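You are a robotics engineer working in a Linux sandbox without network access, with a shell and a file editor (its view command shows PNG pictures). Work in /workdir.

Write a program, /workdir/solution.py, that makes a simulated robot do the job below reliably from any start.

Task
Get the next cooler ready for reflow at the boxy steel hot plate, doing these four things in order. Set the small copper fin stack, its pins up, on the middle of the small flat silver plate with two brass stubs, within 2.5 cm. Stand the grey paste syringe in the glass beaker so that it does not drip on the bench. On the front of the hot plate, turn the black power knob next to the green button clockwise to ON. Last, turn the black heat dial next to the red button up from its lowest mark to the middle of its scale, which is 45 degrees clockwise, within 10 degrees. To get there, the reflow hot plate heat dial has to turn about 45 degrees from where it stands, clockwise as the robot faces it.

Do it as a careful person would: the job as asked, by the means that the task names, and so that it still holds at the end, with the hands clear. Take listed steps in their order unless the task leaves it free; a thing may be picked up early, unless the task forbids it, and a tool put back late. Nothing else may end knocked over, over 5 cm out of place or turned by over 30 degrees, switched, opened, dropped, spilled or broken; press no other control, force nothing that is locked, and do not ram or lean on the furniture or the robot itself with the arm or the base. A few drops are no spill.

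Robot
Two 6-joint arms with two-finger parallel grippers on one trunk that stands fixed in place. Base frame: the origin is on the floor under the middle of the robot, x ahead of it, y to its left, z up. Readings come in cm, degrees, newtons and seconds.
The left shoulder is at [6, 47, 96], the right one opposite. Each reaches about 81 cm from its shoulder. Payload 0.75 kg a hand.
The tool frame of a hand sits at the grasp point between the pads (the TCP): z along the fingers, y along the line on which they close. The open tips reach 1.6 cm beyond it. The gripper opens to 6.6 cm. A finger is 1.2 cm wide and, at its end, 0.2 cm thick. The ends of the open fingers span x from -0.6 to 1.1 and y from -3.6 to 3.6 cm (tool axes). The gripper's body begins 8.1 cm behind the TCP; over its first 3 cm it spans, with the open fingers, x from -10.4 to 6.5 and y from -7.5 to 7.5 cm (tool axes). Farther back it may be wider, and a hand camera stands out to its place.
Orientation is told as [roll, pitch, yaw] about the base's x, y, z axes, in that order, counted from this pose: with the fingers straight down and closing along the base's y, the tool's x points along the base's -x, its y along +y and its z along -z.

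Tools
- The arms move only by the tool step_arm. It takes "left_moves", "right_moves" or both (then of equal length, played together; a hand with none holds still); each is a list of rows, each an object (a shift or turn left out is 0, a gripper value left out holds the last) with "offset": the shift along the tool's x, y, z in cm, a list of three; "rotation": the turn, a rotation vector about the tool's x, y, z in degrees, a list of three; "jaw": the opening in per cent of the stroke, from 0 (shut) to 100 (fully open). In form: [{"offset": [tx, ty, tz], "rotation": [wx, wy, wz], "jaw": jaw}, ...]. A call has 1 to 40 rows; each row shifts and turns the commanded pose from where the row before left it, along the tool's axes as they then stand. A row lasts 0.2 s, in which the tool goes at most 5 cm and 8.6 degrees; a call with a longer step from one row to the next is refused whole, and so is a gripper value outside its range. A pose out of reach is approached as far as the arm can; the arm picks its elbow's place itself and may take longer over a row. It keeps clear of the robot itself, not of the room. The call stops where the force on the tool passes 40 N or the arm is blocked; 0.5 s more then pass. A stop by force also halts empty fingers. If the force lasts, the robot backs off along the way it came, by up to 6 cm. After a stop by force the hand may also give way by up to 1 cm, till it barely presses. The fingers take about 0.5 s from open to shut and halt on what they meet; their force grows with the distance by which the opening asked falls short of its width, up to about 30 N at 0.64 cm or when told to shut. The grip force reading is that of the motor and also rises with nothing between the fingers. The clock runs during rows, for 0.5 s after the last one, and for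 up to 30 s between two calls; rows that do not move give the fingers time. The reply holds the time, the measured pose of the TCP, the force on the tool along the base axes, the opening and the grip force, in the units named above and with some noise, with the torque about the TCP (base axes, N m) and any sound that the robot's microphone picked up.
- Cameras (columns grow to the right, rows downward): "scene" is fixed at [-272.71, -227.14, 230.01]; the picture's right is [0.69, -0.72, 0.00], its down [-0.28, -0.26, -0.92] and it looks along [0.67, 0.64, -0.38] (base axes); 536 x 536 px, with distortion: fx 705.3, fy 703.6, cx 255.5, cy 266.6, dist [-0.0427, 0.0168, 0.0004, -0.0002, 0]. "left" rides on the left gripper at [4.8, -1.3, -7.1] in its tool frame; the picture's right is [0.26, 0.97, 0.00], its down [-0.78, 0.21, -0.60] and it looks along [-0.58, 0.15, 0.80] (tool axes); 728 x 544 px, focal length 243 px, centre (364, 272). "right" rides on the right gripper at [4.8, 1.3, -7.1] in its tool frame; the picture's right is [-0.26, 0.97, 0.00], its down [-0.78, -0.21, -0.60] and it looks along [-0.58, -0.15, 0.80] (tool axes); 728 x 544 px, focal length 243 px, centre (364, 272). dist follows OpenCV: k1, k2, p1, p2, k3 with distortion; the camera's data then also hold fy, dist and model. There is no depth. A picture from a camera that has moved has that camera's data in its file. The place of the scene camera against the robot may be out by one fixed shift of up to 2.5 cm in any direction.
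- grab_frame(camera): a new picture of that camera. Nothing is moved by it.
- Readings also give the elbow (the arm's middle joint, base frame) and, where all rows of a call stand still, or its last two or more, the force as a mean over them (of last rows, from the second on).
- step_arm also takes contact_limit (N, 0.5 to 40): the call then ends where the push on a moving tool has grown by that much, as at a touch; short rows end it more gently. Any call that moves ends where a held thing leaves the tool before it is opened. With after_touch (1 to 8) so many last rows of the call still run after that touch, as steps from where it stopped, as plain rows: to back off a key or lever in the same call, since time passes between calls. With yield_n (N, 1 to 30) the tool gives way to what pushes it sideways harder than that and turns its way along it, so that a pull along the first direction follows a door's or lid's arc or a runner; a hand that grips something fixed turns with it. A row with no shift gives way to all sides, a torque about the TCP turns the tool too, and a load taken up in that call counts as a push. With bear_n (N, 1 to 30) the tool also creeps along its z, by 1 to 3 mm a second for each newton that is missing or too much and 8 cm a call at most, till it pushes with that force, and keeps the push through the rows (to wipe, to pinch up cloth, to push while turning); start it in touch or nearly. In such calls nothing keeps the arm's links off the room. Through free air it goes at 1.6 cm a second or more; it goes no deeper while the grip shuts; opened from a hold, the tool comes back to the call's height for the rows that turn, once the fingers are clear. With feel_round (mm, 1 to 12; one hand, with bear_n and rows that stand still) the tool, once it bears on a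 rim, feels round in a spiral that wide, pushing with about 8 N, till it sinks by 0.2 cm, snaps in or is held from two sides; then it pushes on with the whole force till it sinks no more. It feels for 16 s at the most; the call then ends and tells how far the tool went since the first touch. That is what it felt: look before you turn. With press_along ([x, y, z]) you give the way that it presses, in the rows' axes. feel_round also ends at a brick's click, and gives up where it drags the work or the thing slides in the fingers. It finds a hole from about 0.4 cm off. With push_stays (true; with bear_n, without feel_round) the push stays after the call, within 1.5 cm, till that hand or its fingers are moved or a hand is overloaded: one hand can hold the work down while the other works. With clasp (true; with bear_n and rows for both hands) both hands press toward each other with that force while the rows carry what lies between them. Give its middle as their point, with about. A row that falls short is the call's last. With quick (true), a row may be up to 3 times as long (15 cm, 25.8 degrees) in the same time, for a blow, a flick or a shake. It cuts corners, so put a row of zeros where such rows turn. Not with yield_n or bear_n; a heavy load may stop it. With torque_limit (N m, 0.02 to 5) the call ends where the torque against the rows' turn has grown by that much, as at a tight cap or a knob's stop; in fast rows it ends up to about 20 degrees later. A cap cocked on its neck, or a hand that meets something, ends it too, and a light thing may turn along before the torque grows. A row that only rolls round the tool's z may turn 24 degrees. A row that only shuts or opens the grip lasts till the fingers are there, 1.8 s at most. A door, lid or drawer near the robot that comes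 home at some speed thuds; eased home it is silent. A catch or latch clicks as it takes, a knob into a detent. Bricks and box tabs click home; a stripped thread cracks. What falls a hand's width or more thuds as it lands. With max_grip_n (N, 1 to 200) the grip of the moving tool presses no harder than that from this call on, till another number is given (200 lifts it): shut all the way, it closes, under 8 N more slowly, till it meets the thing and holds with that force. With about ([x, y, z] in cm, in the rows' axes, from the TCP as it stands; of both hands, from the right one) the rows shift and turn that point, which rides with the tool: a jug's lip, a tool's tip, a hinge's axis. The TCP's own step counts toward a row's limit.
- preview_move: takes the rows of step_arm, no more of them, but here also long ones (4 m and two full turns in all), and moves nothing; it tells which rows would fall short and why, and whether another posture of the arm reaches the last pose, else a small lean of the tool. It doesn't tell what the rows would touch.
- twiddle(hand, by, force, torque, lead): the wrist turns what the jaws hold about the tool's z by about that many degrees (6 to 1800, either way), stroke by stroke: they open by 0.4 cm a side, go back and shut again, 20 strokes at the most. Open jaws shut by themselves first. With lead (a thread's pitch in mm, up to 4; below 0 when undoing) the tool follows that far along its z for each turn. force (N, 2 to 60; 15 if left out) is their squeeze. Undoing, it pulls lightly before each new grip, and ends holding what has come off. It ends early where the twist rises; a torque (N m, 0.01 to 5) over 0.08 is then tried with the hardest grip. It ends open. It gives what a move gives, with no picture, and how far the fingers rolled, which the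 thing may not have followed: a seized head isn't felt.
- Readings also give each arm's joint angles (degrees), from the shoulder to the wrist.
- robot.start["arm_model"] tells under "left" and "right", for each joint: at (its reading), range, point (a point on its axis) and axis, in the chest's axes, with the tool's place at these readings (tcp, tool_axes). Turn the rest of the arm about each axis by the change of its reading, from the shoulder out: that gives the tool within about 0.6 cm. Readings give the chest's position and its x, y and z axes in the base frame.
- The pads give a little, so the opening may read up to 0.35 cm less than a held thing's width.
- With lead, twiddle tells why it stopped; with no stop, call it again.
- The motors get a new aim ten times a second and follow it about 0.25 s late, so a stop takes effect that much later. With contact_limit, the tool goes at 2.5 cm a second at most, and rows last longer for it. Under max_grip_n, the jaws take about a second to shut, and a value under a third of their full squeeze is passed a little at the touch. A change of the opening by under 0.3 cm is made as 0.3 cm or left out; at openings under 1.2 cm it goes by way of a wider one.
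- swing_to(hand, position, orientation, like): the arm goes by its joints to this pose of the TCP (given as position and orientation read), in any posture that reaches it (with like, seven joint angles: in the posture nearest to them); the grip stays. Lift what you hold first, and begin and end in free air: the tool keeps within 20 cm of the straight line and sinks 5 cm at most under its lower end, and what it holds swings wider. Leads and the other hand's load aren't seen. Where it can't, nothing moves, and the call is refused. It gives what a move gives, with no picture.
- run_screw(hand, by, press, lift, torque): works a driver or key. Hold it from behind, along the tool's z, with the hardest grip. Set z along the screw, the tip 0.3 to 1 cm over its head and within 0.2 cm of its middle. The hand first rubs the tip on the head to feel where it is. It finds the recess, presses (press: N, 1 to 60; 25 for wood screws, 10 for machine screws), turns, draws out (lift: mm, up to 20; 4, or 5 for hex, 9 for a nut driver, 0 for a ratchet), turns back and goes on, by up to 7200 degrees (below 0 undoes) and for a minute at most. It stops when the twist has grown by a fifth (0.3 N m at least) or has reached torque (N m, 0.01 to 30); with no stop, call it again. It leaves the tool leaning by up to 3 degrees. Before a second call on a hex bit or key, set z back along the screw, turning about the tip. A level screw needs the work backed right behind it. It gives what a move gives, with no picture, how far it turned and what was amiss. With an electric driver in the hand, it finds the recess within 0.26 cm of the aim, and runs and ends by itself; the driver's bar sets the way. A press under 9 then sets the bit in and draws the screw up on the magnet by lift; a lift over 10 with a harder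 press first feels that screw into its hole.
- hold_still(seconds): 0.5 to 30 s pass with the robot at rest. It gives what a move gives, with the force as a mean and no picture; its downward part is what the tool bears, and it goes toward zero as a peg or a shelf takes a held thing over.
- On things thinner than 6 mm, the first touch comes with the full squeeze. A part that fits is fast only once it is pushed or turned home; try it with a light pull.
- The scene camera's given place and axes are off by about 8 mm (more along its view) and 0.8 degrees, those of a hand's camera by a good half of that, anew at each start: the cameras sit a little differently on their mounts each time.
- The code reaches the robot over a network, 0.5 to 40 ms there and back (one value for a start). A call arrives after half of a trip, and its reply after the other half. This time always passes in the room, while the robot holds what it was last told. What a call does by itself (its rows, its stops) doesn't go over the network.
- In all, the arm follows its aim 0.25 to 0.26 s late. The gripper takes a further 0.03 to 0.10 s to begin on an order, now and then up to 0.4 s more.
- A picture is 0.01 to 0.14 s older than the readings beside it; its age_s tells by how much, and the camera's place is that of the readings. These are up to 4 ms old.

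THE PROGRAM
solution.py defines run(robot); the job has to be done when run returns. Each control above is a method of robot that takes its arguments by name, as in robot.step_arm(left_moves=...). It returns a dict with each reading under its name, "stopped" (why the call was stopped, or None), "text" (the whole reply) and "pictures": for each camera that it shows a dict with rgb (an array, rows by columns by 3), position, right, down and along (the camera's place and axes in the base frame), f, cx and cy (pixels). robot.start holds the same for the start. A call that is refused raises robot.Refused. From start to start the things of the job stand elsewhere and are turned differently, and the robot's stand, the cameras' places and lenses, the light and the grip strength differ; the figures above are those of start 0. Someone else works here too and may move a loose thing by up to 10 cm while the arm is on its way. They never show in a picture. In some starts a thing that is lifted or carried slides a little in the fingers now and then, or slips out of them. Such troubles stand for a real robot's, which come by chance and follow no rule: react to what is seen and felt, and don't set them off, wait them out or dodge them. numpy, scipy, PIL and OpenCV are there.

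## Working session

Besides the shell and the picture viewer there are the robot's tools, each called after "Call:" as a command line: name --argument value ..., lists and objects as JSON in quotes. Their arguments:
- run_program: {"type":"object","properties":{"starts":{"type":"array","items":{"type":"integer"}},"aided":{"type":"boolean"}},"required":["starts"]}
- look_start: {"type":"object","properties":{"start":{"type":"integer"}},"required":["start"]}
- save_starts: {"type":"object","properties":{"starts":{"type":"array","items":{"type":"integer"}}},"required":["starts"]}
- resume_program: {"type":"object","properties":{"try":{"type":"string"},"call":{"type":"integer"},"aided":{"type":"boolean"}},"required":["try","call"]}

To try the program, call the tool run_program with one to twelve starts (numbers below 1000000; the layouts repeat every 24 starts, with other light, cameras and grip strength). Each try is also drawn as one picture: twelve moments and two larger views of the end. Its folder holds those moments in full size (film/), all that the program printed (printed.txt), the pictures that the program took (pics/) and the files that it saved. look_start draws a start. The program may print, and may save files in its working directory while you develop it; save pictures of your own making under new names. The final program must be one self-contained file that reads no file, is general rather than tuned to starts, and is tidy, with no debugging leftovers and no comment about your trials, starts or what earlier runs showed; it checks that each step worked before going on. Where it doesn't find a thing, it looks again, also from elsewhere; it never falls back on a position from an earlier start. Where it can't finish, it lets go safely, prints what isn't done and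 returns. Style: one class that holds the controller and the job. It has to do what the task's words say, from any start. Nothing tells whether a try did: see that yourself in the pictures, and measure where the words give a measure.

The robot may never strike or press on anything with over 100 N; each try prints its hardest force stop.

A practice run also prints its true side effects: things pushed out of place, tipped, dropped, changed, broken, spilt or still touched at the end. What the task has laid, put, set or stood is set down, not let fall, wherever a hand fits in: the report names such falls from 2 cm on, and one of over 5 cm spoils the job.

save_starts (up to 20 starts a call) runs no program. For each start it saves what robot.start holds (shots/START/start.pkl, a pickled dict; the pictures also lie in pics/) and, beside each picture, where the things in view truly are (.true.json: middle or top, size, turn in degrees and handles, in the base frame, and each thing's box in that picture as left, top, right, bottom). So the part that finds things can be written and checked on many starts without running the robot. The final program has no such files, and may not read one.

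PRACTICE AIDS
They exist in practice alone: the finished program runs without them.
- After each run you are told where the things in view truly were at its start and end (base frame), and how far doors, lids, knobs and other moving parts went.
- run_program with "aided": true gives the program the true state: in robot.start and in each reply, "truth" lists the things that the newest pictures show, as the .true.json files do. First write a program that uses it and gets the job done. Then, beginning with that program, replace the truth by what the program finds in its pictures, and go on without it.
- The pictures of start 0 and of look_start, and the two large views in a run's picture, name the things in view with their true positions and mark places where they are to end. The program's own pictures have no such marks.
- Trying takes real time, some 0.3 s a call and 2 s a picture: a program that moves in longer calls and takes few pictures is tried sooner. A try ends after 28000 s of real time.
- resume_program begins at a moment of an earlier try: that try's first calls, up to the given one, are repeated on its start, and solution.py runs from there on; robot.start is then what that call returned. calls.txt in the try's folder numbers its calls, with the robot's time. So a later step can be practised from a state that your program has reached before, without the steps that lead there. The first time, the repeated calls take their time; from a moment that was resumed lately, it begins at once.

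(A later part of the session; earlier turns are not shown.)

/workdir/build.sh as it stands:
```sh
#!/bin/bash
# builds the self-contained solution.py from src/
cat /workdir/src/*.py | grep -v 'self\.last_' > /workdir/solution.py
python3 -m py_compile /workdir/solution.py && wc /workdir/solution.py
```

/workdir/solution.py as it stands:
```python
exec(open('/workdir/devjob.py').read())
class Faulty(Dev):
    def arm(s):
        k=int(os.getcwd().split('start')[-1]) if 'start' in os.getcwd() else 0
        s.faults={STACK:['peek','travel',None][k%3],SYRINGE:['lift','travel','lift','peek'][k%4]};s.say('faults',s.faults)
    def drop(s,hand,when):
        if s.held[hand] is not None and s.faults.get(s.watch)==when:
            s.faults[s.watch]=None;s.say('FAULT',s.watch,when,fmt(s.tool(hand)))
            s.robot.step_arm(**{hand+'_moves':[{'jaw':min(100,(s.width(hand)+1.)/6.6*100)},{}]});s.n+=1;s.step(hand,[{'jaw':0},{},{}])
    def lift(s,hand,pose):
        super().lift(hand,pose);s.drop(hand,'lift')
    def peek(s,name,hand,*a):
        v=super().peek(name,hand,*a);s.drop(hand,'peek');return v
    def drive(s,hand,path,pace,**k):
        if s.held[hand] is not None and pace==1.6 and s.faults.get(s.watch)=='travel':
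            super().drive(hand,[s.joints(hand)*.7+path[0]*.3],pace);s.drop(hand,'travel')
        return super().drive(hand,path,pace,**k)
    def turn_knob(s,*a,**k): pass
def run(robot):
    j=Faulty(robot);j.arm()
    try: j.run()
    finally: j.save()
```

Call:
run_program --starts '[45,51,42,39,33,30,27,36]' --aided true

```text
start 45: the program ran to its end; ended at 479 s after 252 calls; force stops 0; side effects: none; picture: runs/024_start45/film.png
truly, at the start (base frame, cm): pasted fin stack middle [57.2, -7.8, 86.1], turned 151.0 degrees; dull cold plate middle [46.2, 10.1, 85.7], turned 151.0 degrees; paste syringe middle [38.5, -16.6, 85.9], turned 144.0 degrees; glass beaker middle [52.2, -22.1, 89.7], turned -168.0 degrees; force stand middle [-143.1, -22.8, 97.5], turned -90.0 degrees; reflow hot plate power switch middle [61.8, -0.2, 89.8], turned to 0.0 degrees (shut 0.0, open 90.0); reflow hot plate heat dial middle [61.8, -20.8, 91.0], turned to 0.0 degrees (shut 0.0, open 90.0); contact thermometer middle [47.5, -40.1, 86.2], turned 70.0 degrees; reflow hot plate stop button middle [62.3, -13.4, 89.8], slid to -0.0 (shut 0.0, open 0.4); reflow hot plate start button middle [62.3, -7.8, 89.8], slid to -0.0 (shut 0.0, open 0.4)
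truly, at the end (base frame, cm): pasted fin stack middle [47.1, 9.6, 87.5], turned 151.0 degrees; dull cold plate middle [46.2, 10.1, 85.7], turned 151.0 degrees; paste syringe middle [52.8, -22.9, 90.8], turned 136.0 degrees; glass beaker middle [52.2, -22.1, 89.7], turned -168.0 degrees; force stand middle [-143.1, -22.8, 97.5], turned -90.0 degrees; reflow hot plate power switch middle [61.8, -0.2, 89.8], turned to 0.0 degrees (shut 0.0, open 90.0); contact thermometer middle [47.5, -40.1, 86.2], turned 70.0 degrees; new filter cartridge middle [50.0, 47.0, 87.0], turned -87.0 degrees; fume extractor filter door middle [68.2, 44.5, 100.6], turned to 0.0 degrees (shut 0.0, open 110.0)
truly, parts that move: reflow hot plate power switch turns from 0 (shut) to 90 (open) degrees: 0 at the start, 0 to 0 on the way, 0 at the end; reflow hot plate heat dial turns from 0 (shut) to 90 (open) degrees: 0 at the start, 0 to 0 on the way, 0 at the end; reflow hot plate stop button slides from 0 (shut) to 4 (open) mm: -0 at the start, -0 to -0 on the way, -0 at the end; reflow hot plate start button slides from 0 (shut) to 4 (open) mm: -0 at the start, -0 to -0 on the way, -0 at the end; fume extractor filter door turns from 0 (shut) to 110 (open) degrees: 0 at the start, 0 to 0 on the way, 0 at the end; fume extractor power switch turns from 0 (shut) to 90 (open) degrees: 0 at the start, 0 to 0 on the way, 0 at the end; soldering bench solder drawer slides from 0 (shut) to 384 (open) mm: 0 at the start, 0 to 0 on the way, 0 at the end
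0 faults {'fin stack': 'peek', 'syringe': 'travel'}
46 find fin stack 14 None true [ -5.7   2.2   1.1 151.    0. ] 0.46
57 drag right P[-12.   0.   0.]
84 plan fin stack left 30 None 1.4
103 FAULT fin stack peek P[-16.4  25.3   6.6]
105 in-hand jump fin stack [ 0.2 -0.1  0.1] [0.6 2.4 4.4] z 6.7
105 SLIP fin stack P[-16.4  25.5   6.7]
111 fell to [-15.1  28.2   1.1 173.    0. ]
117 plan fin stack left 6 None 1.4
119 moved fin stack [-15.1  28.2   1.1] [-9.  27.9  1.1] hand P[-16.6  28.4   7.8]
126 plan fin stack left 6 None 0.1
164 stack off by 0.1
164 plan syringe right 28 None 3.6
182 FAULT syringe travel P[-21.2  -9.    6.1]
184 in-hand jump syringe [-0.3 -0.1  0. ] [ 0.6 -0.2  4.6] z 6.4
184 SLIP syringe P[-21.2  -8.9   6.4]
190 fell to [-24.4  -6.6   0.9 143.    0. ]
196 flange None 0.07 true [-24.4  -6.6   0.9 143.    0. ]
202 flange None 0.05 true [-24.4  -6.6   0.9 143.    0. ]
209 plan syringe right 28 None 3.6
251 flange [ -9.6 -14.3  10.7] 0.76 true [-10.1 -12.9   5.8 136.   75. ]
252 real 742 s, cpu 191, clock 479, 281 MB

start 51: the program ran to its end; ended at 371 s after 202 calls; force stops 0; side effects: none; picture: runs/024_start51/film.png
truly, at the start (base frame, cm): pasted fin stack middle [51.8, -3.8, 86.1], turned 134.0 degrees; dull cold plate middle [44.1, 20.8, 85.7], turned 15.0 degrees; paste syringe middle [32.8, 2.9, 85.9], turned 100.0 degrees; glass beaker middle [31.4, -12.9, 89.7], turned 86.0 degrees; reflow hot plate power switch middle [56.8, 14.8, 89.8], turned to 0.0 degrees (shut 0.0, open 90.0); reflow hot plate heat dial middle [56.8, -5.8, 91.0], turned to 0.0 degrees (shut 0.0, open 90.0); contact thermometer middle [42.5, -27.1, 86.2], turned 70.0 degrees; reflow hot plate start button middle [57.3, 7.2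, 89.8], slid to -0.0 (shut 0.0, open 0.4); reflow hot plate stop button middle [57.3, 1.6, 89.8], slid to -0.0 (shut 0.0, open 0.4)
truly, at the end (base frame, cm): pasted fin stack middle [43.2, 20.4, 87.5], turned -164.0 degrees; dull cold plate middle [44.1, 20.8, 85.7], turned 16.0 degrees; paste syringe middle [32.5, -12.5, 90.7], turned 155.0 degrees; glass beaker middle [31.4, -12.9, 89.7], turned 86.0 degrees; reflow hot plate power switch middle [56.8, 14.8, 89.8], turned to 0.0 degrees (shut 0.0, open 90.0); reflow hot plate heat dial middle [56.8, -5.8, 91.0], turned to 0.0 degrees (shut 0.0, open 90.0); contact thermometer middle [42.5, -27.1, 86.2], turned 70.0 degrees; new filter cartridge middle [45.0, 62.0, 87.0], turned -87.0 degrees; fume extractor filter door middle [63.2, 59.5, 100.6], turned to 0.0 degrees (shut 0.0, open 110.0)
truly, parts that move: reflow hot plate power switch turns from 0 (shut) to 90 (open) degrees: 0 at the start, 0 to 0 on the way, 0 at the end; reflow hot plate heat dial turns from 0 (shut) to 90 (open) degrees: 0 at the start, 0 to 0 on the way, 0 at the end; reflow hot plate start button slides from 0 (shut) to 4 (open) mm: -0 at the start, -0 to -0 on the way, -0 at the end; reflow hot plate stop button slides from 0 (shut) to 4 (open) mm: -0 at the start, -0 to -0 on the way, -0 at the end; fume extractor filter door turns from 0 (shut) to 110 (open) degrees: 0 at the start, 0 to 0 on the way, 0 at the end; soldering bench solder drawer slides from 0 (shut) to 384 (open) mm: 0 at the start, 0 to 0 on the way, 0 at the end; soldering bench fins drawer slides from 0 (shut) to 384 (open) mm: 0 at the start, 0 to 0 on the way, 0 at the end
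0 faults {'fin stack': 'peek', 'syringe': 'peek'}
46 plan fin stack left 30 None 0.8
65 FAULT fin stack peek P[-18.2   3.3  10.7]
67 in-hand jump fin stack [-0.  -0.   0.1] [ 2.9 -0.1  7.9] z 11.0
67 SLIP fin stack P[-18.3   3.5  11. ]
73 fell to [-19.3   3.6   1.1 168.    0. ]
79 plan fin stack left 3 None 0.0
111 stack off by 0.2
111 plan syringe left 28 None 3.6
129 FAULT syringe peek P[-21.1 -10.5  18. ]
131 in-hand jump syringe [-0.2 -0.   0.1] [ 6.8  0.1 13.8] z 18.4
131 SLIP syringe P[-21.1 -10.5  18.4]
137 fell to [-21.8  -7.8   0.9 105.    0. ]
145 flange None 0.09 true [-21.8  -7.8   0.9 105.    0. ]
152 flange None 0.06 true [-21.8  -7.8   0.9 105.    0. ]
159 plan syringe right 88 None 6.0
201 flange [-24.5 -18.8  10.7] 0.72 true [-25.4 -17.5   5.7 155.   75. ]
202 real 583 s, cpu 138, clock 371, 290 MB

start 42: the program ran to its end; ended at 455 s after 236 calls; force stops 0; side effects: none; picture: runs/024_start42/film.png
truly, at the start (base frame, cm): pasted fin stack middle [54.2, 1.7, 86.1], turned -69.0 degrees; dull cold plate middle [39.2, 8.9, 85.7], turned 19.0 degrees; paste syringe middle [43.7, -5.6, 85.9], turned 139.0 degrees; glass beaker middle [34.0, -25.6, 89.7], turned 103.0 degrees; reflow hot plate power switch middle [56.8, 4.8, 89.8], turned to 0.0 degrees (shut 0.0, open 90.0); reflow hot plate heat dial middle [56.8, -15.8, 91.0], turned to 0.0 degrees (shut 0.0, open 90.0); reflow hot plate stop button middle [57.3, -8.4, 89.8], slid to -0.0 (shut 0.0, open 0.4); reflow hot plate start button middle [57.3, -2.8, 89.8], slid to -0.0 (shut 0.0, open 0.4); contact thermometer middle [50.1, -28.6, 86.2], turned 70.0 degrees
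truly, at the end (base frame, cm): pasted fin stack middle [38.3, 8.5, 87.5], turned 18.0 degrees; dull cold plate middle [39.2, 8.9, 85.7], turned 19.0 degrees; paste syringe middle [34.6, -26.2, 90.8], turned 115.0 degrees; glass beaker middle [34.1, -25.6, 89.7], turned 103.0 degrees; reflow hot plate power switch middle [56.8, 4.8, 89.8], turned to 0.0 degrees (shut 0.0, open 90.0); reflow hot plate heat dial middle [56.8, -15.8, 91.0], turned to 0.0 degrees (shut 0.0, open 90.0); new filter cartridge middle [45.0, 52.0, 87.0], turned -87.0 degrees; fume extractor filter door middle [63.2, 49.5, 100.6], turned to 0.0 degrees (shut 0.0, open 110.0); contact thermometer middle [50.1, -28.6, 86.2], turned 70.0 degrees; fume extractor power switch middle [62.8, 56.0, 91.0], turned to 0.0 degrees (shut 0.0, open 90.0)
truly, parts that move: reflow hot plate power switch turns from 0 (shut) to 90 (open) degrees: 0 at the start, 0 to 0 on the way, 0 at the end; reflow hot plate heat dial turns from 0 (shut) to 90 (open) degrees: 0 at the start, 0 to 0 on the way, 0 at the end; reflow hot plate stop button slides from 0 (shut) to 4 (open) mm: -0 at the start, -0 to -0 on the way, -0 at the end; reflow hot plate start button slides from 0 (shut) to 4 (open) mm: -0 at the start, -0 to -0 on the way, -0 at the end; fume extractor filter door turns from 0 (shut) to 110 (open) degrees: 0 at the start, 0 to 0 on the way, 0 at the end; soldering bench solder drawer slides from 0 (shut) to 384 (open) mm: 0 at the start, 0 to 0 on the way, 0 at the end; fume extractor power switch turns from 0 (shut) to 90 (open) degrees: 0 at the start, 0 to 0 on the way, 0 at the end
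0 faults {'fin stack': 'peek', 'syringe': 'lift'}
46 drag left P[-7.  0.  0.]
47 moved fin stack [-3.7  6.7  1.1] [-4.9  9.8  1.1] hand P[-8.6  7.9  7.9]
48 moved fin stack [-4.9  9.8  1.1] [-6.6 13.8  1.1] hand P[-8.6  7.8  7.9]
49 find fin stack 1 None true [ -6.6  13.8   1.1 -68.    0. ] 0.43
56 plan fin stack left 27 None 0.5
76 FAULT fin stack peek P[-19.8   4.6   8.5]
78 in-hand jump fin stack [ 0.3 -0.1  0.7] [2.4 1.9 5.6] z 8.5
78 moved syringe [-14.2  -0.6   0.9] [-14.   -0.8   0.9] hand P[-19.8   4.6   8.5]
78 SLIP fin stack P[-19.8   4.6   8.5]
84 fell to [-19.9   6.5   1.1  16.    0. ]
91 drag left P[-4.6 -1.9  0. ]
113 plan fin stack left 6 None 0.9
148 stack off by 0.1
148 plan syringe right 57 None 3.4
165 FAULT syringe lift P[-11.1  -3.7   5.5]
167 in-hand jump syringe [ 0.   0.1 -0.3] [-0.3  4.5  4.8] z 5.8
167 SLIP syringe P[-11.2  -3.7   5.8]
173 fell to [-10.3   3.    0.9 141.  180. ]
179 flange None 0.04 true [-10.3   3.    0.9 141.  180. ]
185 flange None 0.03 true [-10.3   3.    0.9 141.  180. ]
192 plan syringe right 253 None 5.3
235 flange [-23.3 -23.5  10.7] 0.58 true [-23.3 -21.2   5.8 115.  108. ]
236 real 714 s, cpu 177, clock 456, 283 MB

start 39: the program ran to its end; ended at 466 s after 236 calls; force stops 0; side effects: none; picture: runs/024_start39/film.png
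truly, at the start (base frame, cm): pasted fin stack middle [60.9, -6.4, 86.1], turned 145.0 degrees; dull cold plate middle [52.9, 5.9, 85.7], turned 17.0 degrees; paste syringe middle [63.8, -20.2, 85.9], turned -106.0 degrees; glass beaker middle [44.7, -23.5, 89.7], turned -68.0 degrees; force stand middle [-138.1, -27.8, 97.5], turned -90.0 degrees; reflow hot plate power switch middle [66.8, -5.2, 89.8], turned to 0.0 degrees (shut 0.0, open 90.0); reflow hot plate heat dial middle [66.8, -25.8, 91.0], turned to 0.0 degrees (shut 0.0, open 90.0); reflow hot plate stop button middle [67.3, -18.4, 89.8], slid to -0.0 (shut 0.0, open 0.4)
truly, at the end (base frame, cm): pasted fin stack middle [51.9, 5.3, 87.5], turned -148.0 degrees; dull cold plate middle [52.8, 5.8, 85.7], turned 17.0 degrees; paste syringe middle [45.0, -22.7, 90.7], turned -92.0 degrees; glass beaker middle [44.6, -23.3, 89.7], turned -67.0 degrees; force stand middle [-138.1, -27.8, 97.5], turned -90.0 degrees; reflow hot plate power switch middle [66.8, -5.2, 89.8], turned to 0.0 degrees (shut 0.0, open 90.0); reflow hot plate heat dial middle [66.8, -25.8, 91.0], turned to 0.0 degrees (shut 0.0, open 90.0); new filter cartridge middle [55.0, 42.0, 87.0], turned -87.0 degrees; contact thermometer middle [62.0, -38.6, 86.2], turned 70.0 degrees
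truly, parts that move: reflow hot plate power switch turns from 0 (shut) to 90 (open) degrees: 0 at the start, 0 to 0 on the way, 0 at the end; reflow hot plate heat dial turns from 0 (shut) to 90 (open) degrees: 0 at the start, 0 to 0 on the way, 0 at the end; reflow hot plate stop button slides from 0 (shut) to 4 (open) mm: -0 at the start, -0 to -0 on the way, -0 at the end; reflow hot plate start button slides from 0 (shut) to 4 (open) mm: -0 at the start, -0 to -0 on the way, -0 at the end; fume extractor filter door turns from 0 (shut) to 110 (open) degrees: 0 at the start, 0 to 0 on the way, 0 at the end; fume extractor power switch turns from 0 (shut) to 90 (open) degrees: 0 at the start, 0 to 0 on the way, 0 at the end; soldering bench solder drawer slides from 0 (shut) to 384 (open) mm: 0 at the start, 0 to 0 on the way, 0 at the end; soldering bench fins drawer slides from 0 (shut) to 384 (open) mm: 0 at the start, 0 to 0 on the way, 0 at the end
0 faults {'fin stack': 'peek', 'syringe': 'peek'}
46 drag right P[-12.   0.   0.]
72 plan fin stack left 33 None 1.4
93 FAULT fin stack peek P[-19.8  11.2   8. ]
95 in-hand jump fin stack [ 0.2 -0.  -0.1] [3.2 0.1 4.5] z 8.0
95 SLIP fin stack P[-19.8  11.2   8. ]
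101 fell to [-19.   11.1   1.1 163.    0. ]
109 plan fin stack left 12 None 2.7
110 moved fin stack [-19.   11.1   1.1] [-21.5   9.    1.1] hand P[-22.9  12.2   7.8]
111 moved fin stack [-21.5   9.    1.1] [-25.1   6.1   1.1] hand P[-22.9  12.2   7.7]
120 plan fin stack right 15 None 1.7
150 stack off by 0.2
150 plan syringe right 34 None 9.8
168 FAULT syringe peek P[-17.4  -9.4  18. ]
170 in-hand jump syringe [ 0.4 -0.   0.3] [ 8.6 -0.2 10.5] z 18.1
170 SLIP syringe P[-17.4  -9.5  18.1]
177 fell to [ -16.7  -11.1    0.9 -118.    90. ]
183 flange None 0.05 true [ -16.7  -11.1    0.9 -118.    90. ]
189 flange None 0.04 true [ -16.7  -11.1    0.9 -118.    90. ]
195 plan syringe right 31 None 6.1
235 flange [-23.   -6.4  10.7] 0.63 true [-22.9  -7.7   5.7 -92.   90. ]
236 real 705 s, cpu 171, clock 466, 291 MB

start 33: the program ran to its end; ended at 381 s after 204 calls; force stops 0; side effects: none; picture: runs/024_start33/film.png
truly, at the start (base frame, cm): pasted fin stack middle [54.3, 9.9, 86.1], turned -179.0 degrees; dull cold plate middle [40.1, 20.4, 85.7], turned 157.0 degrees; paste syringe middle [37.3, 12.2, 85.9], turned 5.0 degrees; glass beaker middle [43.4, -9.5, 89.7], turned -94.0 degrees; reflow hot plate power switch middle [56.8, 14.8, 89.8], turned to 0.0 degrees (shut 0.0, open 90.0); reflow hot plate heat dial middle [56.8, -5.8, 91.0], turned to 0.0 degrees (shut 0.0, open 90.0); contact thermometer middle [42.5, -26.5, 86.2], turned 70.0 degrees; reflow hot plate start button middle [57.3, 7.2, 89.8], slid to -0.0 (shut 0.0, open 0.4); reflow hot plate stop button middle [57.3, 1.6, 89.8], slid to -0.0 (shut 0.0, open 0.4)
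truly, at the end (base frame, cm): pasted fin stack middle [40.9, 19.9, 87.5], turned 157.0 degrees; dull cold plate middle [40.1, 20.3, 85.7], turned 157.0 degrees; paste syringe middle [44.0, -10.4, 90.7], turned 95.0 degrees; glass beaker middle [43.4, -9.5, 89.7], turned -94.0 degrees; reflow hot plate power switch middle [56.8, 14.8, 89.8], turned to 0.0 degrees (shut 0.0, open 90.0); reflow hot plate heat dial middle [56.8, -5.8, 91.0], turned to 0.0 degrees (shut 0.0, open 90.0); contact thermometer middle [42.5, -26.5, 86.2], turned 70.0 degrees; new filter cartridge middle [45.0, 62.0, 87.0], turned -87.0 degrees; fume extractor filter door middle [63.2, 59.5, 100.6], turned to 0.0 degrees (shut 0.0, open 110.0)
truly, parts that move: reflow hot plate power switch turns from 0 (shut) to 90 (open) degrees: 0 at the start, 0 to 0 on the way, 0 at the end; reflow hot plate heat dial turns from 0 (shut) to 90 (open) degrees: 0 at the start, 0 to 0 on the way, 0 at the end; reflow hot plate start button slides from 0 (shut) to 4 (open) mm: -0 at the start, -0 to -0 on the way, -0 at the end; reflow hot plate stop button slides from 0 (shut) to 4 (open) mm: -0 at the start, -0 to -0 on the way, -0 at the end; fume extractor filter door turns from 0 (shut) to 110 (open) degrees: 0 at the start, 0 to 0 on the way, 0 at the end; soldering bench solder drawer slides from 0 (shut) to 384 (open) mm: 0 at the start, 0 to 0 on the way, 0 at the end; fume extractor power switch turns from 0 (shut) to 90 (open) degrees: 0 at the start, 0 to 0 on the way, 0 at the end
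0 faults {'fin stack': 'peek', 'syringe': 'travel'}
46 plan fin stack left 30 None 2.1
66 FAULT fin stack peek P[-17.3  20.8   6.6]
68 in-hand jump fin stack [-0.  -0.1  0.1] [1.8 0.7 2.7] z 6.7
68 SLIP fin stack P[-17.4  21.    6.7]
74 fell to [ -17.5   21.6    2.1 -174.    12. ]
80 plan fin stack left 3 None 0.0
113 stack off by 0.1
113 plan syringe left 56 None 2.8
129 FAULT syringe travel P[-20.3   1.    8.1]
131 in-hand jump syringe [0.  0.1 0.1] [1.3 0.5 6.5] z 8.1
131 SLIP syringe P[-20.3   1.1   8.1]
138 fell to [-15.2   2.6   0.9  85.   90. ]
145 flange None 0.05 true [-15.2   2.6   0.9  85.   90. ]
153 flange None 0.02 true [-15.2   2.6   0.9  85.   90. ]
160 plan syringe left 28 None 3.6
203 flange [-13.9 -17.6  10.7] 0.69 true [-13.9 -15.4   5.7  95.   90. ]
204 real 606 s, cpu 135, clock 381, 282 MB

start 30: the program ran to its end; ended at 435 s after 214 calls; force stops 1, the hardest at 40 N; side effects: none; picture: runs/024_start30/film.png
truly, at the start (base frame, cm): pasted fin stack middle [36.3, -2.2, 86.1], turned 90.0 degrees; dull cold plate middle [55.7, 17.4, 85.7], turned 50.0 degrees; paste syringe middle [50.8, -10.6, 85.9], turned -116.0 degrees; glass beaker middle [40.0, -15.6, 89.7], turned 90.0 degrees; reflow hot plate power switch middle [61.8, 9.8, 89.8], turned to 0.0 degrees (shut 0.0, open 90.0); reflow hot plate heat dial middle [61.8, -10.8, 91.0], turned to 0.0 degrees (shut 0.0, open 90.0); contact thermometer middle [47.5, -28.0, 86.2], turned 70.0 degrees; reflow hot plate start button middle [62.3, 2.2, 89.8], slid to -0.0 (shut 0.0, open 0.4); reflow hot plate stop button middle [62.3, -3.4, 89.8], slid to -0.0 (shut 0.0, open 0.4)
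truly, at the end (base frame, cm): pasted fin stack middle [55.1, 16.6, 87.5], turned -145.0 degrees; dull cold plate middle [55.7, 17.4, 85.7], turned 50.0 degrees; paste syringe middle [39.0, -15.2, 90.7], turned -51.0 degrees; glass beaker middle [40.0, -15.6, 89.7], turned 90.0 degrees; reflow hot plate power switch middle [61.8, 9.8, 89.8], turned to 0.0 degrees (shut 0.0, open 90.0); reflow hot plate heat dial middle [61.8, -10.8, 91.0], turned to 0.0 degrees (shut 0.0, open 90.0); new filter cartridge middle [50.0, 57.0, 87.0], turned -87.0 degrees; contact thermometer middle [47.5, -28.0, 86.2], turned 70.0 degrees; fume extractor filter door middle [68.2, 54.5, 100.6], turned to 0.0 degrees (shut 0.0, open 110.0)
truly, parts that move: reflow hot plate power switch turns from 0 (shut) to 90 (open) degrees: 0 at the start, 0 to 0 on the way, 0 at the end; reflow hot plate heat dial turns from 0 (shut) to 90 (open) degrees: 0 at the start, 0 to 0 on the way, 0 at the end; reflow hot plate start button slides from 0 (shut) to 4 (open) mm: -0 at the start, -0 to -0 on the way, -0 at the end; reflow hot plate stop button slides from 0 (shut) to 4 (open) mm: -0 at the start, -0 to -0 on the way, -0 at the end; fume extractor filter door turns from 0 (shut) to 110 (open) degrees: 0 at the start, 0 to 0 on the way, 0 at the end; soldering bench solder drawer slides from 0 (shut) to 384 (open) mm: 0 at the start, 0 to 0 on the way, 0 at the end; fume extractor power switch turns from 0 (shut) to 90 (open) degrees: 0 at the start, 0 to 0 on the way, 0 at the end
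0 faults {'fin stack': 'peek', 'syringe': 'lift'}
46 plan fin stack left 0 None 0.6
65 FAULT fin stack peek P[-20.3  16.1   6.5]
67 in-hand jump fin stack [-0.1 -0.  -0. ] [-1.3 -0.1  4.2] z 6.6
67 SLIP fin stack P[-20.2  16.3   6.6]
73 fell to [ -20.1   16.6    1.1 -115.     0. ]
79 plan fin stack left 18 None 0.6
110 stack off by 0.1
110 plan syringe right 30 None 4.6
113 moved syringe [-12.6 -10.2   0.9] [-18.9  -4.5   0.9] hand P[-12.4  -7.5   7.6]
114 find syringe 1 None true [ -18.9   -4.5    0.9 -110.     0. ] 0.56
121 plan syringe left 86 None 3.5
139 FAULT syringe lift P[-17.9  -0.8   5.3]
141 in-hand jump syringe [ 0.2 -0.  -0. ] [-0.8 -8.3  5.5] z 5.7
141 SLIP syringe P[-17.9  -0.8   5.7]
147 fell to [ -10.4   -7.8    0.9 -106.    90. ]
154 flange None 0.06 true [ -10.4   -7.8    0.9 -106.    90. ]
161 flange None 0.08 true [ -10.4   -7.8    0.9 -106.    90. ]
169 plan syringe right 32 None 6.2
185 STOP stopped in row 1 (right hand): the force on the to P[-9.7 -3.2  5. ]
213 flange [-24.3 -14.9  10.7] 0.61 true [-23.9 -15.2   5.7 -51.   90. ]
214 real 667 s, cpu 151, clock 435, 306 MB

start 27: the program ran to its end; ended at 435 s after 220 calls; force stops 0; side effects: none; picture: runs/024_start27/film.png
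truly, at the start (base frame, cm): pasted fin stack middle [51.8, -3.8, 86.1], turned 134.0 degrees; dull cold plate middle [44.1, 20.9, 85.7], turned 16.0 degrees; paste syringe middle [32.8, 2.9, 85.9], turned 100.0 degrees; glass beaker middle [31.4, -12.9, 89.7], turned 86.0 degrees; reflow hot plate power switch middle [56.8, 14.8, 89.8], turned to 0.0 degrees (shut 0.0, open 90.0); reflow hot plate heat dial middle [56.8, -5.8, 91.0], turned to 0.0 degrees (shut 0.0, open 90.0); contact thermometer middle [42.5, -27.1, 86.2], turned 70.0 degrees; reflow hot plate start button middle [57.3, 7.3, 89.8], slid to -0.0 (shut 0.0, open 0.4); reflow hot plate stop button middle [57.3, 1.6, 89.8], slid to -0.0 (shut 0.0, open 0.4)
truly, at the end (base frame, cm): pasted fin stack middle [43.4, 20.4, 87.5], turned -165.0 degrees; dull cold plate middle [44.1, 20.9, 85.7], turned 16.0 degrees; paste syringe middle [32.0, -13.3, 90.7], turned 147.0 degrees; glass beaker middle [31.4, -12.9, 89.7], turned 86.0 degrees; reflow hot plate power switch middle [56.8, 14.8, 89.8], turned to 0.0 degrees (shut 0.0, open 90.0); reflow hot plate heat dial middle [56.8, -5.8, 91.0], turned to 0.0 degrees (shut 0.0, open 90.0); contact thermometer middle [42.8, -27.1, 86.2], turned 65.0 degrees; new filter cartridge middle [45.0, 62.0, 87.0], turned -87.0 degrees; fume extractor filter door middle [63.2, 59.5, 100.6], turned to 0.0 degrees (shut 0.0, open 110.0)
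truly, parts that move: reflow hot plate power switch turns from 0 (shut) to 90 (open) degrees: 0 at the start, 0 to 0 on the way, 0 at the end; reflow hot plate heat dial turns from 0 (shut) to 90 (open) degrees: 0 at the start, 0 to 0 on the way, 0 at the end; reflow hot plate start button slides from 0 (shut) to 4 (open) mm: -0 at the start, -0 to -0 on the way, -0 at the end; reflow hot plate stop button slides from 0 (shut) to 4 (open) mm: -0 at the start, -0 to -0 on the way, -0 at the end; fume extractor filter door turns from 0 (shut) to 110 (open) degrees: 0 at the start, 0 to 0 on the way, 0 at the end; soldering bench solder drawer slides from 0 (shut) to 384 (open) mm: 0 at the start, 0 to 0 on the way, 0 at the end; soldering bench fins drawer slides from 0 (shut) to 384 (open) mm: 0 at the start, 0 to 0 on the way, 0 at the end
0 faults {'fin stack': 'peek', 'syringe': 'peek'}
46 plan fin stack left 30 None 0.8
66 FAULT fin stack peek P[-15.2   0.2  11.2]
68 in-hand jump fin stack [0.1 0.  0.1] [ 4.3 -0.3  8. ] z 11.4
68 SLIP fin stack P[-15.3   0.3  11.4]
75 fell to [ -17.4    0.4    1.1 -172.     0. ]
82 plan fin stack left 3 None 0.0
118 stack off by 0.3
118 plan syringe left 28 None 3.6
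121 find syringe 1 None true [-25.1  -2.1   0.9 100.    0. ] 0.62
128 plan syringe left 28 None 3.6
147 FAULT syringe peek P[-18.2 -10.7  21.1]
149 in-hand jump syringe [-0.2  0.1 -0. ] [ 4.4  7.9 20.4] z 21.1
149 SLIP syringe P[-18.2 -10.7  21.1]
155 fell to [-12.9 -21.6   0.9  60.   90. ]
163 flange None 0.07 true [-12.9 -21.6   0.9  60.   90. ]
170 flange None 0.05 true [-12.9 -21.6   0.9  60.   90. ]
177 plan syringe right 84 None 3.2
219 flange [-24.9 -19.1  10.7] 0.64 true [-25.9 -18.3   5.7 147.   90. ]
220 real 667 s, cpu 161, clock 435, 317 MB

start 36: the program ran to its end; ended at 420 s after 226 calls; force stops 0; side effects: pasted fins was dropped, not set down; picture: runs/024_start36/film.png
truly, at the start (base frame, cm): pasted fin stack middle [49.8, -21.8, 86.1], turned -80.0 degrees; dull cold plate middle [51.4, 4.6, 85.7], turned -27.0 degrees; paste syringe middle [34.8, -10.9, 85.9], turned 63.0 degrees; glass beaker middle [31.6, -35.5, 89.7], turned -174.0 degrees; reflow hot plate power switch middle [56.8, 4.8, 89.8], turned to 0.0 degrees (shut 0.0, open 90.0); reflow hot plate heat dial middle [56.8, -15.8, 91.0], turned to 0.0 degrees (shut 0.0, open 90.0); contact thermometer middle [42.5, -38.2, 86.2], turned 70.0 degrees; reflow hot plate start button middle [57.3, -2.8, 89.8], slid to -0.0 (shut 0.0, open 0.4); reflow hot plate stop button middle [57.3, -8.4, 89.8], slid to -0.0 (shut 0.0, open 0.4)
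truly, at the end (base frame, cm): pasted fin stack middle [50.9, 5.0, 87.5], turned -27.0 degrees; dull cold plate middle [51.4, 4.6, 85.7], turned -27.0 degrees; paste syringe middle [31.0, -34.9, 90.7], turned -122.0 degrees; glass beaker middle [31.6, -35.5, 89.7], turned -174.0 degrees; reflow hot plate power switch middle [56.8, 4.8, 89.8], turned to 0.0 degrees (shut 0.0, open 90.0); reflow hot plate heat dial middle [56.8, -15.8, 91.0], turned to 0.0 degrees (shut 0.0, open 90.0); contact thermometer middle [42.5, -38.2, 86.2], turned 70.0 degrees; new filter cartridge middle [45.0, 52.0, 87.0], turned -87.0 degrees; fume extractor filter door middle [63.2, 49.5, 100.6], turned to 0.0 degrees (shut 0.0, open 110.0); fume extractor power switch middle [62.8, 56.0, 91.0], turned to 0.0 degrees (shut 0.0, open 90.0)
truly, parts that move: reflow hot plate power switch turns from 0 (shut) to 90 (open) degrees: 0 at the start, 0 to 0 on the way, 0 at the end; reflow hot plate heat dial turns from 0 (shut) to 90 (open) degrees: 0 at the start, 0 to 0 on the way, 0 at the end; reflow hot plate start button slides from 0 (shut) to 4 (open) mm: -0 at the start, -0 to -0 on the way, -0 at the end; reflow hot plate stop button slides from 0 (shut) to 4 (open) mm: -0 at the start, -0 to -0 on the way, -0 at the end; fume extractor filter door turns from 0 (shut) to 110 (open) degrees: 0 at the start, 0 to 0 on the way, 0 at the end; fume extractor power switch turns from 0 (shut) to 90 (open) degrees: 0 at the start, 0 to 0 on the way, 0 at the end; soldering bench solder drawer slides from 0 (shut) to 384 (open) mm: 0 at the start, 0 to 0 on the way, 0 at the end; soldering bench fins drawer slides from 0 (shut) to 384 (open) mm: 0 at the start, 0 to 0 on the way, 0 at the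 end
0 faults {'fin stack': 'peek', 'syringe': 'lift'}
46 plan fin stack right 15 None 2.5
48 moved fin stack [ -8.1 -16.8   1.1] [ -6.5 -19.7   1.1] hand P[ -8.  -22.    6.6]
49 moved fin stack [ -6.5 -19.7   1.1] [ -5.1 -22.1   1.1] hand P[ -7.8 -21.9   6.6]
50 find fin stack 1 None true [ -5.1 -22.1   1.1 -79.    0. ] 0.40
56 plan fin stack right 15 None 2.5
75 FAULT fin stack peek P[-10.7   9.5  12.2]
77 in-hand jump fin stack [ 0.1  0.  -0.1] [5.5 0.6 6.1] z 12.0
77 SLIP fin stack P[-10.7   9.5  12. ]
86 fell to [ -10.6   10.8    2.5 -117.     0. ]
94 plan fin stack left 27 None 1.0
118 in-hand jump fin stack [-0.1 -0.  -0.1] [ 0.3 -0.   0.5] z 11.4
140 stack off by 0.3
140 plan syringe right 280 None 3.7
155 FAULT syringe lift P[-24.2  -8.5   5.1]
157 in-hand jump syringe [ 0.1  0.  -0. ] [ 0.6 -0.5  3.4] z 5.2
157 SLIP syringe P[-24.2  -8.5   5.2]
164 fell to [-22.4  -6.    0.9  68.    0. ]
170 flange None 0.09 true [-22.4  -6.    0.9  68.    0. ]
176 flange None 0.08 true [-22.4  -6.    0.9  68.    0. ]
182 plan syringe right 86 None 3.4
225 flange [-26.4 -29.1  10.7] 0.82 true [ -26.9  -29.9    5.7 -122.    90. ]
226 real 649 s, cpu 152, clock 420, 285 MB
```

```bash
cd /workdir; cat lg.sh; ./lg.sh 024_start30 169 195 | cut -c1-260
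```

```text
#!/bin/bash
# lg.sh run from to : compact log
awk -v a=$2 -v b=$3 '$1>=a && $1<=b' /workdir/runs/$1/log.txt | grep -v ' route \|   off \| snap ' | sed -E 's/ z \[[^]]*\]//; s/ F \[[^]]*\]//; s/ q \[[^]]*\]//; s/ M [-0-9.]+//; s/ t [0-9.]+//; s/ +/ /g; s/\[ /[/g; s/ \]/]/g' | cut -c1-${4:-170}
169 find syringe [165, 169] [-10.37 -7.75 253.75 0. 0. 0.] true [-10.4 -7.8 0.9 -106. 90.] [0.87, 0.6, 0.45, 0.51, 0.32, 0.0]
169 ## plan syringe right 32 None 6.2
170 left 17 p [-34.27 47.46 31.91] w 6.59 0.1 S [-10.4 -7.8 0.9 -106. 90.]
171 right 22 p [-12.67 -4.68 7.7] w 6.59 0.0 S [-10.4 -7.8 0.9 -106. 90.]
172 right 1 p [-12.6 -4.56 7.67] w 6.59 0.0 S [-10.4 -7.8 0.9 -106. 90.]
173 find syringe [173] [-10.36 -7.33 -105.8 0. 0. 0.] true [-10.4 -7.8 0.9 -106. 90.] [0.71, 0.73, 0.55, 0.47, 0.27, 0.89]
174 right 2 p [-12.46 -4.44 7.75] w 3.6 0.0 S [-10.4 -7.8 0.9 -106. 90.]
175 right 1 p [-12.31 -4.26 6.75] w 3.6 0.1 S [-10.4 -7.8 0.9 -106. 90.]
176 right 1 p [-11.62 -3.81 5.93] w 3.6 0.1 S [-10.4 -7.8 0.9 -106. 90.]
177 right 1 p [-11.11 -3.8 5.04] w 3.6 0.0 S [-10.4 -7.8 0.9 -106. 90.]
178 right 1 p [-10.64 -3.6 4.2] w 3.6 0.1 S [-10.4 -7.8 0.9 -106. 90.]
179 right 1 p [-10.25 -3.36 3.17] w 3.6 0.1 S [-10.4 -7.8 0.9 -106. 90.]
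180 right 1 p [-9.86 -3.34 2.4] w 3.6 0.1 S [-10.4 -7.8 0.9 -106. 90.]
181 right 2 p [-9.69 -3.18 2.62] w 1.85 26.8 S [-10.2 -7.7 1. -105. 81.]
182 right 1 p [-9.82 -3.27 3.02] w 1.76 27.0 S [-10.3 -7.8 1.3 -105. 76.] inhand [0.58 -0.05 0.2]
183 right 1 p [-9.67 -3.24 4.1] w 1.76 27.4 S [-10.2 -7.7 2.4 -106. 76.] inhand [0.52 -0.04 0.19]
184 right 3 p [-9.64 -3.2 4.98] w 1.76 27.1 S [-10.1 -7.7 3.3 -105. 76.] inhand [0.55 -0.09 0.15]
185 right 1 p [-9.67 -3.21 4.97] w 1.76 26.9 stopped in row 1 (right hand): the force on the tool passed its limit at 40 N (the readings are from after the stop); the com
185 ## STOP stopped in row 1 (right hand): the force on the to P[-9.7 -3.2 5.]
186 right 1 p [-9.66 -3.21 4.99] w 1.76 26.8 S [-10.1 -7.7 3.3 -105. 76.] inhand [0.54 -0.1 0.16]
186 slide short P[-9.7 -3.2 5.] P[-9.8 -3.4 5.8]
187 right 20 p [-17.42 -14.37 17.98] w 1.76 27.6 S [-15.5 -17.6 14.8 -59. 97.] inhand [0.66 -0.03 0.14]
188 right 1 p [-17.43 -14.4 17.99] w 1.76 27.0 S [-15.5 -17.6 14.8 -59. 97.] inhand [0.65 -0.05 0.15]
189 find beaker [189] [-23.02 -15.39 -6.29 0. 0. 0.] true [-22.9 -15.6 90.] [0.79, 0.06, 0.15, 0.15, 0.21, 0.89]
190 right 19 p [-23.76 -14.4 20.99] w 1.75 27.3 S [-24. -14.1 16.1 -58. 92.] inhand [0.63 0.03 0.14]
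191 right 1 p [-23.78 -14.44 20.89] w 1.75 26.9 S [-24. -14.1 16. -58. 92.] inhand [0.63 -0.02 0.15]
192 hold [0.4 0. 0.1 -0.5] 3.0 3.0
193 right 2 p [-23.69 -14.41 19.69] w 1.75 27.4 S [-24. -14.1 14.8 -58. 92.] inhand [0.63 0.09 0.15]
194 right 1 p [-23.69 -14.77 18.68] w 1.75 26.4 S [-23.9 -14.4 13.8 -58. 92.] inhand [0.62 -0.03 0.15]
195 right 2 p [-23.36 -14.82 17.16] w 1.75 27.1 S [-23.6 -14.5 12.2 -59. 92.] inhand [0.71 -0.02 0.15]
```

```bash
cd /workdir; awk '$1>=178 && $1<=187' runs/024_start30/log.txt | cut -c1-330
```

```text
178 right 1 p [-10.64  -3.6    4.2 ] z [ 0.4   0.06 -0.91] q [ 47.7  50.3  45.5 -15.7  65.  -23.4] F [-20.6, -22.1, -0.7] M -0.32 w 3.6 0.1 t 369.1  S [ -10.4   -7.8    0.9 -106.    90. ]
178    off [0.05 0.03 0.04] dq [ 0.   0.2 -0.4 -0.1  0.2  0.1]
179 right 1 p [-10.25  -3.36   3.17] z [ 0.4   0.06 -0.91] q [ 47.6  52.2  44.  -15.7  64.7 -23.5] F [-20.4, -22.4, -0.9] M -0.21 w 3.6 0.1 t 369.8  S [ -10.4   -7.8    0.9 -106.    90. ]
179    off [-0.01  0.06 -0.09] dq [ 0.1  0.3 -0.4 -0.1  0.2  0.2]
180 right 1 p [-9.86 -3.34  2.4 ] z [ 0.41  0.07 -0.91] q [ 47.3  53.1  43.9 -15.6  63.5 -24. ] F [-20.5, -21.1, 0.7] M -0.37 w 3.6 0.1 t 370.6  S [ -10.4   -7.8    0.9 -106.    90. ]
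180    off [-0.02  0.02  0.05] dq [ 0.  -0.3  0.6 -0.1 -0.5 -0.1]
181 right 2 p [-9.69 -3.18  2.62] z [ 0.41  0.08 -0.91] q [ 47.2  53.3  43.2 -15.3  63.5 -24.2] F [-21.9, -23.9, -0.2] M 0.18 w 1.85 26.8 t 371.7  S [ -10.2   -7.7    1.  -105.    81. ]
182 right 1 p [-9.82 -3.27  3.02] z [ 0.4   0.07 -0.91] q [ 47.2  53.2  42.3 -15.1  65.  -24.6] F [-21.3, -23.5, -3.8] M 0.27 w 1.76 27.0 t 372.5  S [ -10.3   -7.8    1.3 -105.    76. ] inhand [ 0.58 -0.05  0.2 ]
182    off [-0.08 -0.03 -0.68] dq [-0.  -0.   1.3  0.  -1.2  0.1]
183 right 1 p [-9.67 -3.24  4.1 ] z [ 0.4   0.07 -0.91] q [ 47.2  53.6  39.4 -15.   67.6 -24.8] F [-23.3, -25.9, -3.5] M 0.25 w 1.76 27.4 t 373.3  S [ -10.2   -7.7    2.4 -106.    76. ] inhand [ 0.52 -0.04  0.19]
183    off [ 0.07 -0.    0.4 ] dq [-0.   0.4 -1.6  0.1  1.4 -0.1]
184 right 3 p [-9.64 -3.2   4.98] z [ 0.41  0.08 -0.91] q [ 47.2  52.8  39.6 -14.9  67.6 -25.3] F [27.0, 29.0, 0.3] M -0.25 w 1.76 27.1 t 374.4  S [ -10.1   -7.7    3.3 -105.    76. ] inhand [ 0.55 -0.09  0.15]
184    off [0.15 0.1  0.21] dq [-0.1  0.2 -0.6  0.1  0.1 -0.2]
185 right 1 p [-9.67 -3.21  4.97] z [ 0.41  0.08 -0.91] q [ 47.2  52.5  40.1 -15.   67.2 -25.1] F [-16.9, -17.4, -5.3] M 0.29 w 1.76 26.9 t 375.1 stopped in row 1 (right hand): the force on the tool passed its limit at 40 N (the readings are from after the stop); the commanded pose is now the measured one S [ -10.1   -7.7    3.3
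185 ## STOP stopped in row 1 (right hand): the force on the to P[-9.7 -3.2  5. ]
185    off [ 0.17  0.15 -0.87] dq [-0.1 -0.3  2.4 -0.2 -3.   0.5]
186 right 1 p [-9.66 -3.21  4.99] z [ 0.41  0.08 -0.91] q [ 47.2  52.5  40.1 -15.   67.2 -25.1] F [-16.7, -17.9, -4.8] M 0.29 w 1.76 26.8 t 375.8  S [ -10.1   -7.7    3.3 -105.    76. ] inhand [ 0.54 -0.1   0.16]
186 slide short P[-9.7 -3.2  5. ] P[-9.8 -3.4  5.8]
186 route 1 short 0.0
187 right 20 p [-17.42 -14.37  17.98] z [-0.23  0.42 -0.88] q [ 28.7  29.9  57.3  29.3  91.6 -89.6] F [24.1, 13.0, 4.2] M 0.07 w 1.76 27.6 t 383.2  S [-15.5 -17.6  14.8 -59.   97. ] inhand [ 0.66 -0.03  0.14]
187    off [0.13 0.08 0.03] dq [ 0.1 -0.2  0.2 -0.3 -0.7 -0. ]
```

```bash
cd /workdir; grep -H "## moved" runs/*/log.txt | awk '{print}' | cut -c1-150 | sed 's/runs\///; s/\/log.txt//' | head -90
```

```text
014_start15:166 ## moved syringe [ -4.2 -49.1   6.2] [ 12.8 -65.  -83.4] hand P[ -5.5 -48.6  10.7]
014_start21:179 ## moved syringe [  1.3 -53.    7.2] [  7.8 -59.5 -82.5] hand P[  0.9 -53.3  11.4]
014_start21:180 ## moved syringe [  7.8 -59.5 -82.5] [  8.2 -57.2 -84.1] hand P[ -0.1 -52.3  11.5]
014_start4:136 ## moved beaker [-12.9 -14.6   4.7] [-13.2 -14.3   4.7] hand P[-13.8 -13.8  11.4]
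015_start1:49 ## moved fin stack [-9.  -4.   1.1] [-7.3  3.4  1.1] hand P[-11.6  -6.8   8.6]
015_start15:49 ## moved fin stack [-7.6  8.6  1.1] [-16.5   9.1   1.1] hand P[-11.8   7.3   8. ]
015_start15:130 ## moved beaker [-23.2  -8.5   4.8] [-23.6  -8.    4.7] hand P[-24.1  -7.6  10.7]
017_start10:47 ## moved fin stack [-11.1   8.5   1.1] [-10.1  11.2   1.1] hand P[-13.2  11.8   7.5]
017_start10:113 ## moved beaker [-24.3 -11.7   4.8] [-23.1 -12.6   4.8] hand P[-24.9 -11.6  16.9]
018_start14:59 ## moved fin stack [-6.4 -7.6  1.1] [-8.4 -5.7  1.1] hand P[-8.4 -5.5  4. ]
018_start22:114 ## moved beaker [-25.5 -21.9   4.7] [-25.6 -21.5   4.7] hand P[-25.7 -20.3  12. ]
018_start23:49 ## moved fin stack [-12.7  -6.3   1.2] [-11.  -13.3   1.1] hand P[-14.   -7.1   7.9]
018_start28:103 ## moved beaker [-12.9 -14.6   4.7] [ -5.5 -18.7   4.7] hand P[-23.   -4.8   7.6]
021_start23:79 ## moved fin stack [-15.3  -6.6   1.1] [ -8.4 -11.9   1.1] hand P[-19.2  -3.6   7.1]
021_start29:108 ## moved beaker [-24.   -3.7   4.7] [-24.3  -3.6   4.7] hand P[-25.1  -3.3  11.1]
021_start36:48 ## moved fin stack [ -8.1 -16.8   1.1] [ -6.  -20.5   1.1] hand P[ -8.  -22.    6.7]
021_start36:49 ## moved fin stack [ -6.  -20.5   1.1] [ -3.5 -25.    1.1] hand P[ -7.9 -22.    6.6]
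021_start43:102 ## moved fin stack [-23.    6.    1.1] [-19.9   5.6   1.1] hand P[-24.2   6.6   8.2]
021_start43:103 ## moved fin stack [-19.9   5.6   1.1] [-14.8   5.    1.1] hand P[-24.1   6.5   8. ]
022_start26:126 ## moved syringe [-22.3   2.3   0.9] [-21.1  -4.9   0.9] hand P[-18.3  -0.6   7.3]
022_start29:112 ## moved beaker [-24.   -3.8   4.7] [-24.3  -3.6   4.7] hand P[-25.1  -3.3  11.1]
022_start34:82 ## moved beaker [-24.4 -11.7   4.7] [-15.5 -12.5   4.7] hand P[-21.3   5.7   7.7]
023_start38:59 ## moved fin stack [-6.4 -7.6  1.1] [-8.4 -5.4  1.1] hand P[-8.4 -5.2  4.1]
023_start46:197 ## moved beaker [-25.5 -21.9   4.7] [-25.2 -21.3   4.7] hand P[-24.9 -20.3  11.9]
024_start30:113 ## moved syringe [-12.6 -10.2   0.9] [-18.9  -4.5   0.9] hand P[-12.4  -7.5   7.6]
024_start36:48 ## moved fin stack [ -8.1 -16.8   1.1] [ -6.5 -19.7   1.1] hand P[ -8.  -22.    6.6]
024_start36:49 ## moved fin stack [ -6.5 -19.7   1.1] [ -5.1 -22.1   1.1] hand P[ -7.8 -21.9   6.6]
024_start39:110 ## moved fin stack [-19.   11.1   1.1] [-21.5   9.    1.1] hand P[-22.9  12.2   7.8]
024_start39:111 ## moved fin stack [-21.5   9.    1.1] [-25.1   6.1   1.1] hand P[-22.9  12.2   7.7]
024_start42:47 ## moved fin stack [-3.7  6.7  1.1] [-4.9  9.8  1.1] hand P[-8.6  7.9  7.9]
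024_start42:48 ## moved fin stack [-4.9  9.8  1.1] [-6.6 13.8  1.1] hand P[-8.6  7.8  7.9]
024_start42:78 ## moved syringe [-14.2  -0.6   0.9] [-14.   -0.8   0.9] hand P[-19.8   4.6   8.5]
024_start45:119 ## moved fin stack [-15.1  28.2   1.1] [-9.  27.9  1.1] hand P[-16.6  28.4   7.8]
```

```bash
cd /workdir; ./build.sh; awk 'length>125 {print FILENAME": "FNR": "length}' src/*.py | wc -l; awk 'length>135 {print FILENAME":"FNR": "length}' src/*.py; python3 - <<'EOF'
import ast,re,collections
s=open('/workdir/solution.py').read();t=ast.parse(s)
names=collections.Counter(re.findall(r'[A-Za-z_]\w*',s))
print([n for n,c in names.items() if c==1 and (n.isupper() or any(isinstance(x,(ast.FunctionDef,)) and x.name==n for x in ast.walk(t)))])
for f in ast.walk(t):
    if isinstance(f,ast.FunctionDef):
        st={n.id for n in ast.walk(f) if isinstance(n,ast.Name) and isinstance(n.ctx,ast.Store)}|{a.arg for a in f.args.args}
        ld={n.id for n in ast.walk(f) if isinstance(n,ast.Name) and isinstance(n.ctx,ast.Load)}
        if st-ld-{'_','self'}: print(f.name,st-ld)
EOF
python3 -m pyflakes solution.py 2>&1 | head; cat tmp/sol_full.py
```

```text
 1447  9134 77450 /workdir/solution.py
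36
src/c_calib.py:86: 152
src/d_find.py:48: 137
src/e_move.py:38: 138
src/e_move.py:221: 138
src/e_move.py:272: 139
src/f_stack.py:71: 138
['N', 'INTER_LINEAR', '__init__', 'MORPH_BLACKHAT']
clearance {'elbow'}
python3.13: No module named pyflakes
exec(open('/workdir/devjob.py').read())
def run(robot):
    j=Dev(robot)
    try: j.run()
    finally: j.save()
```

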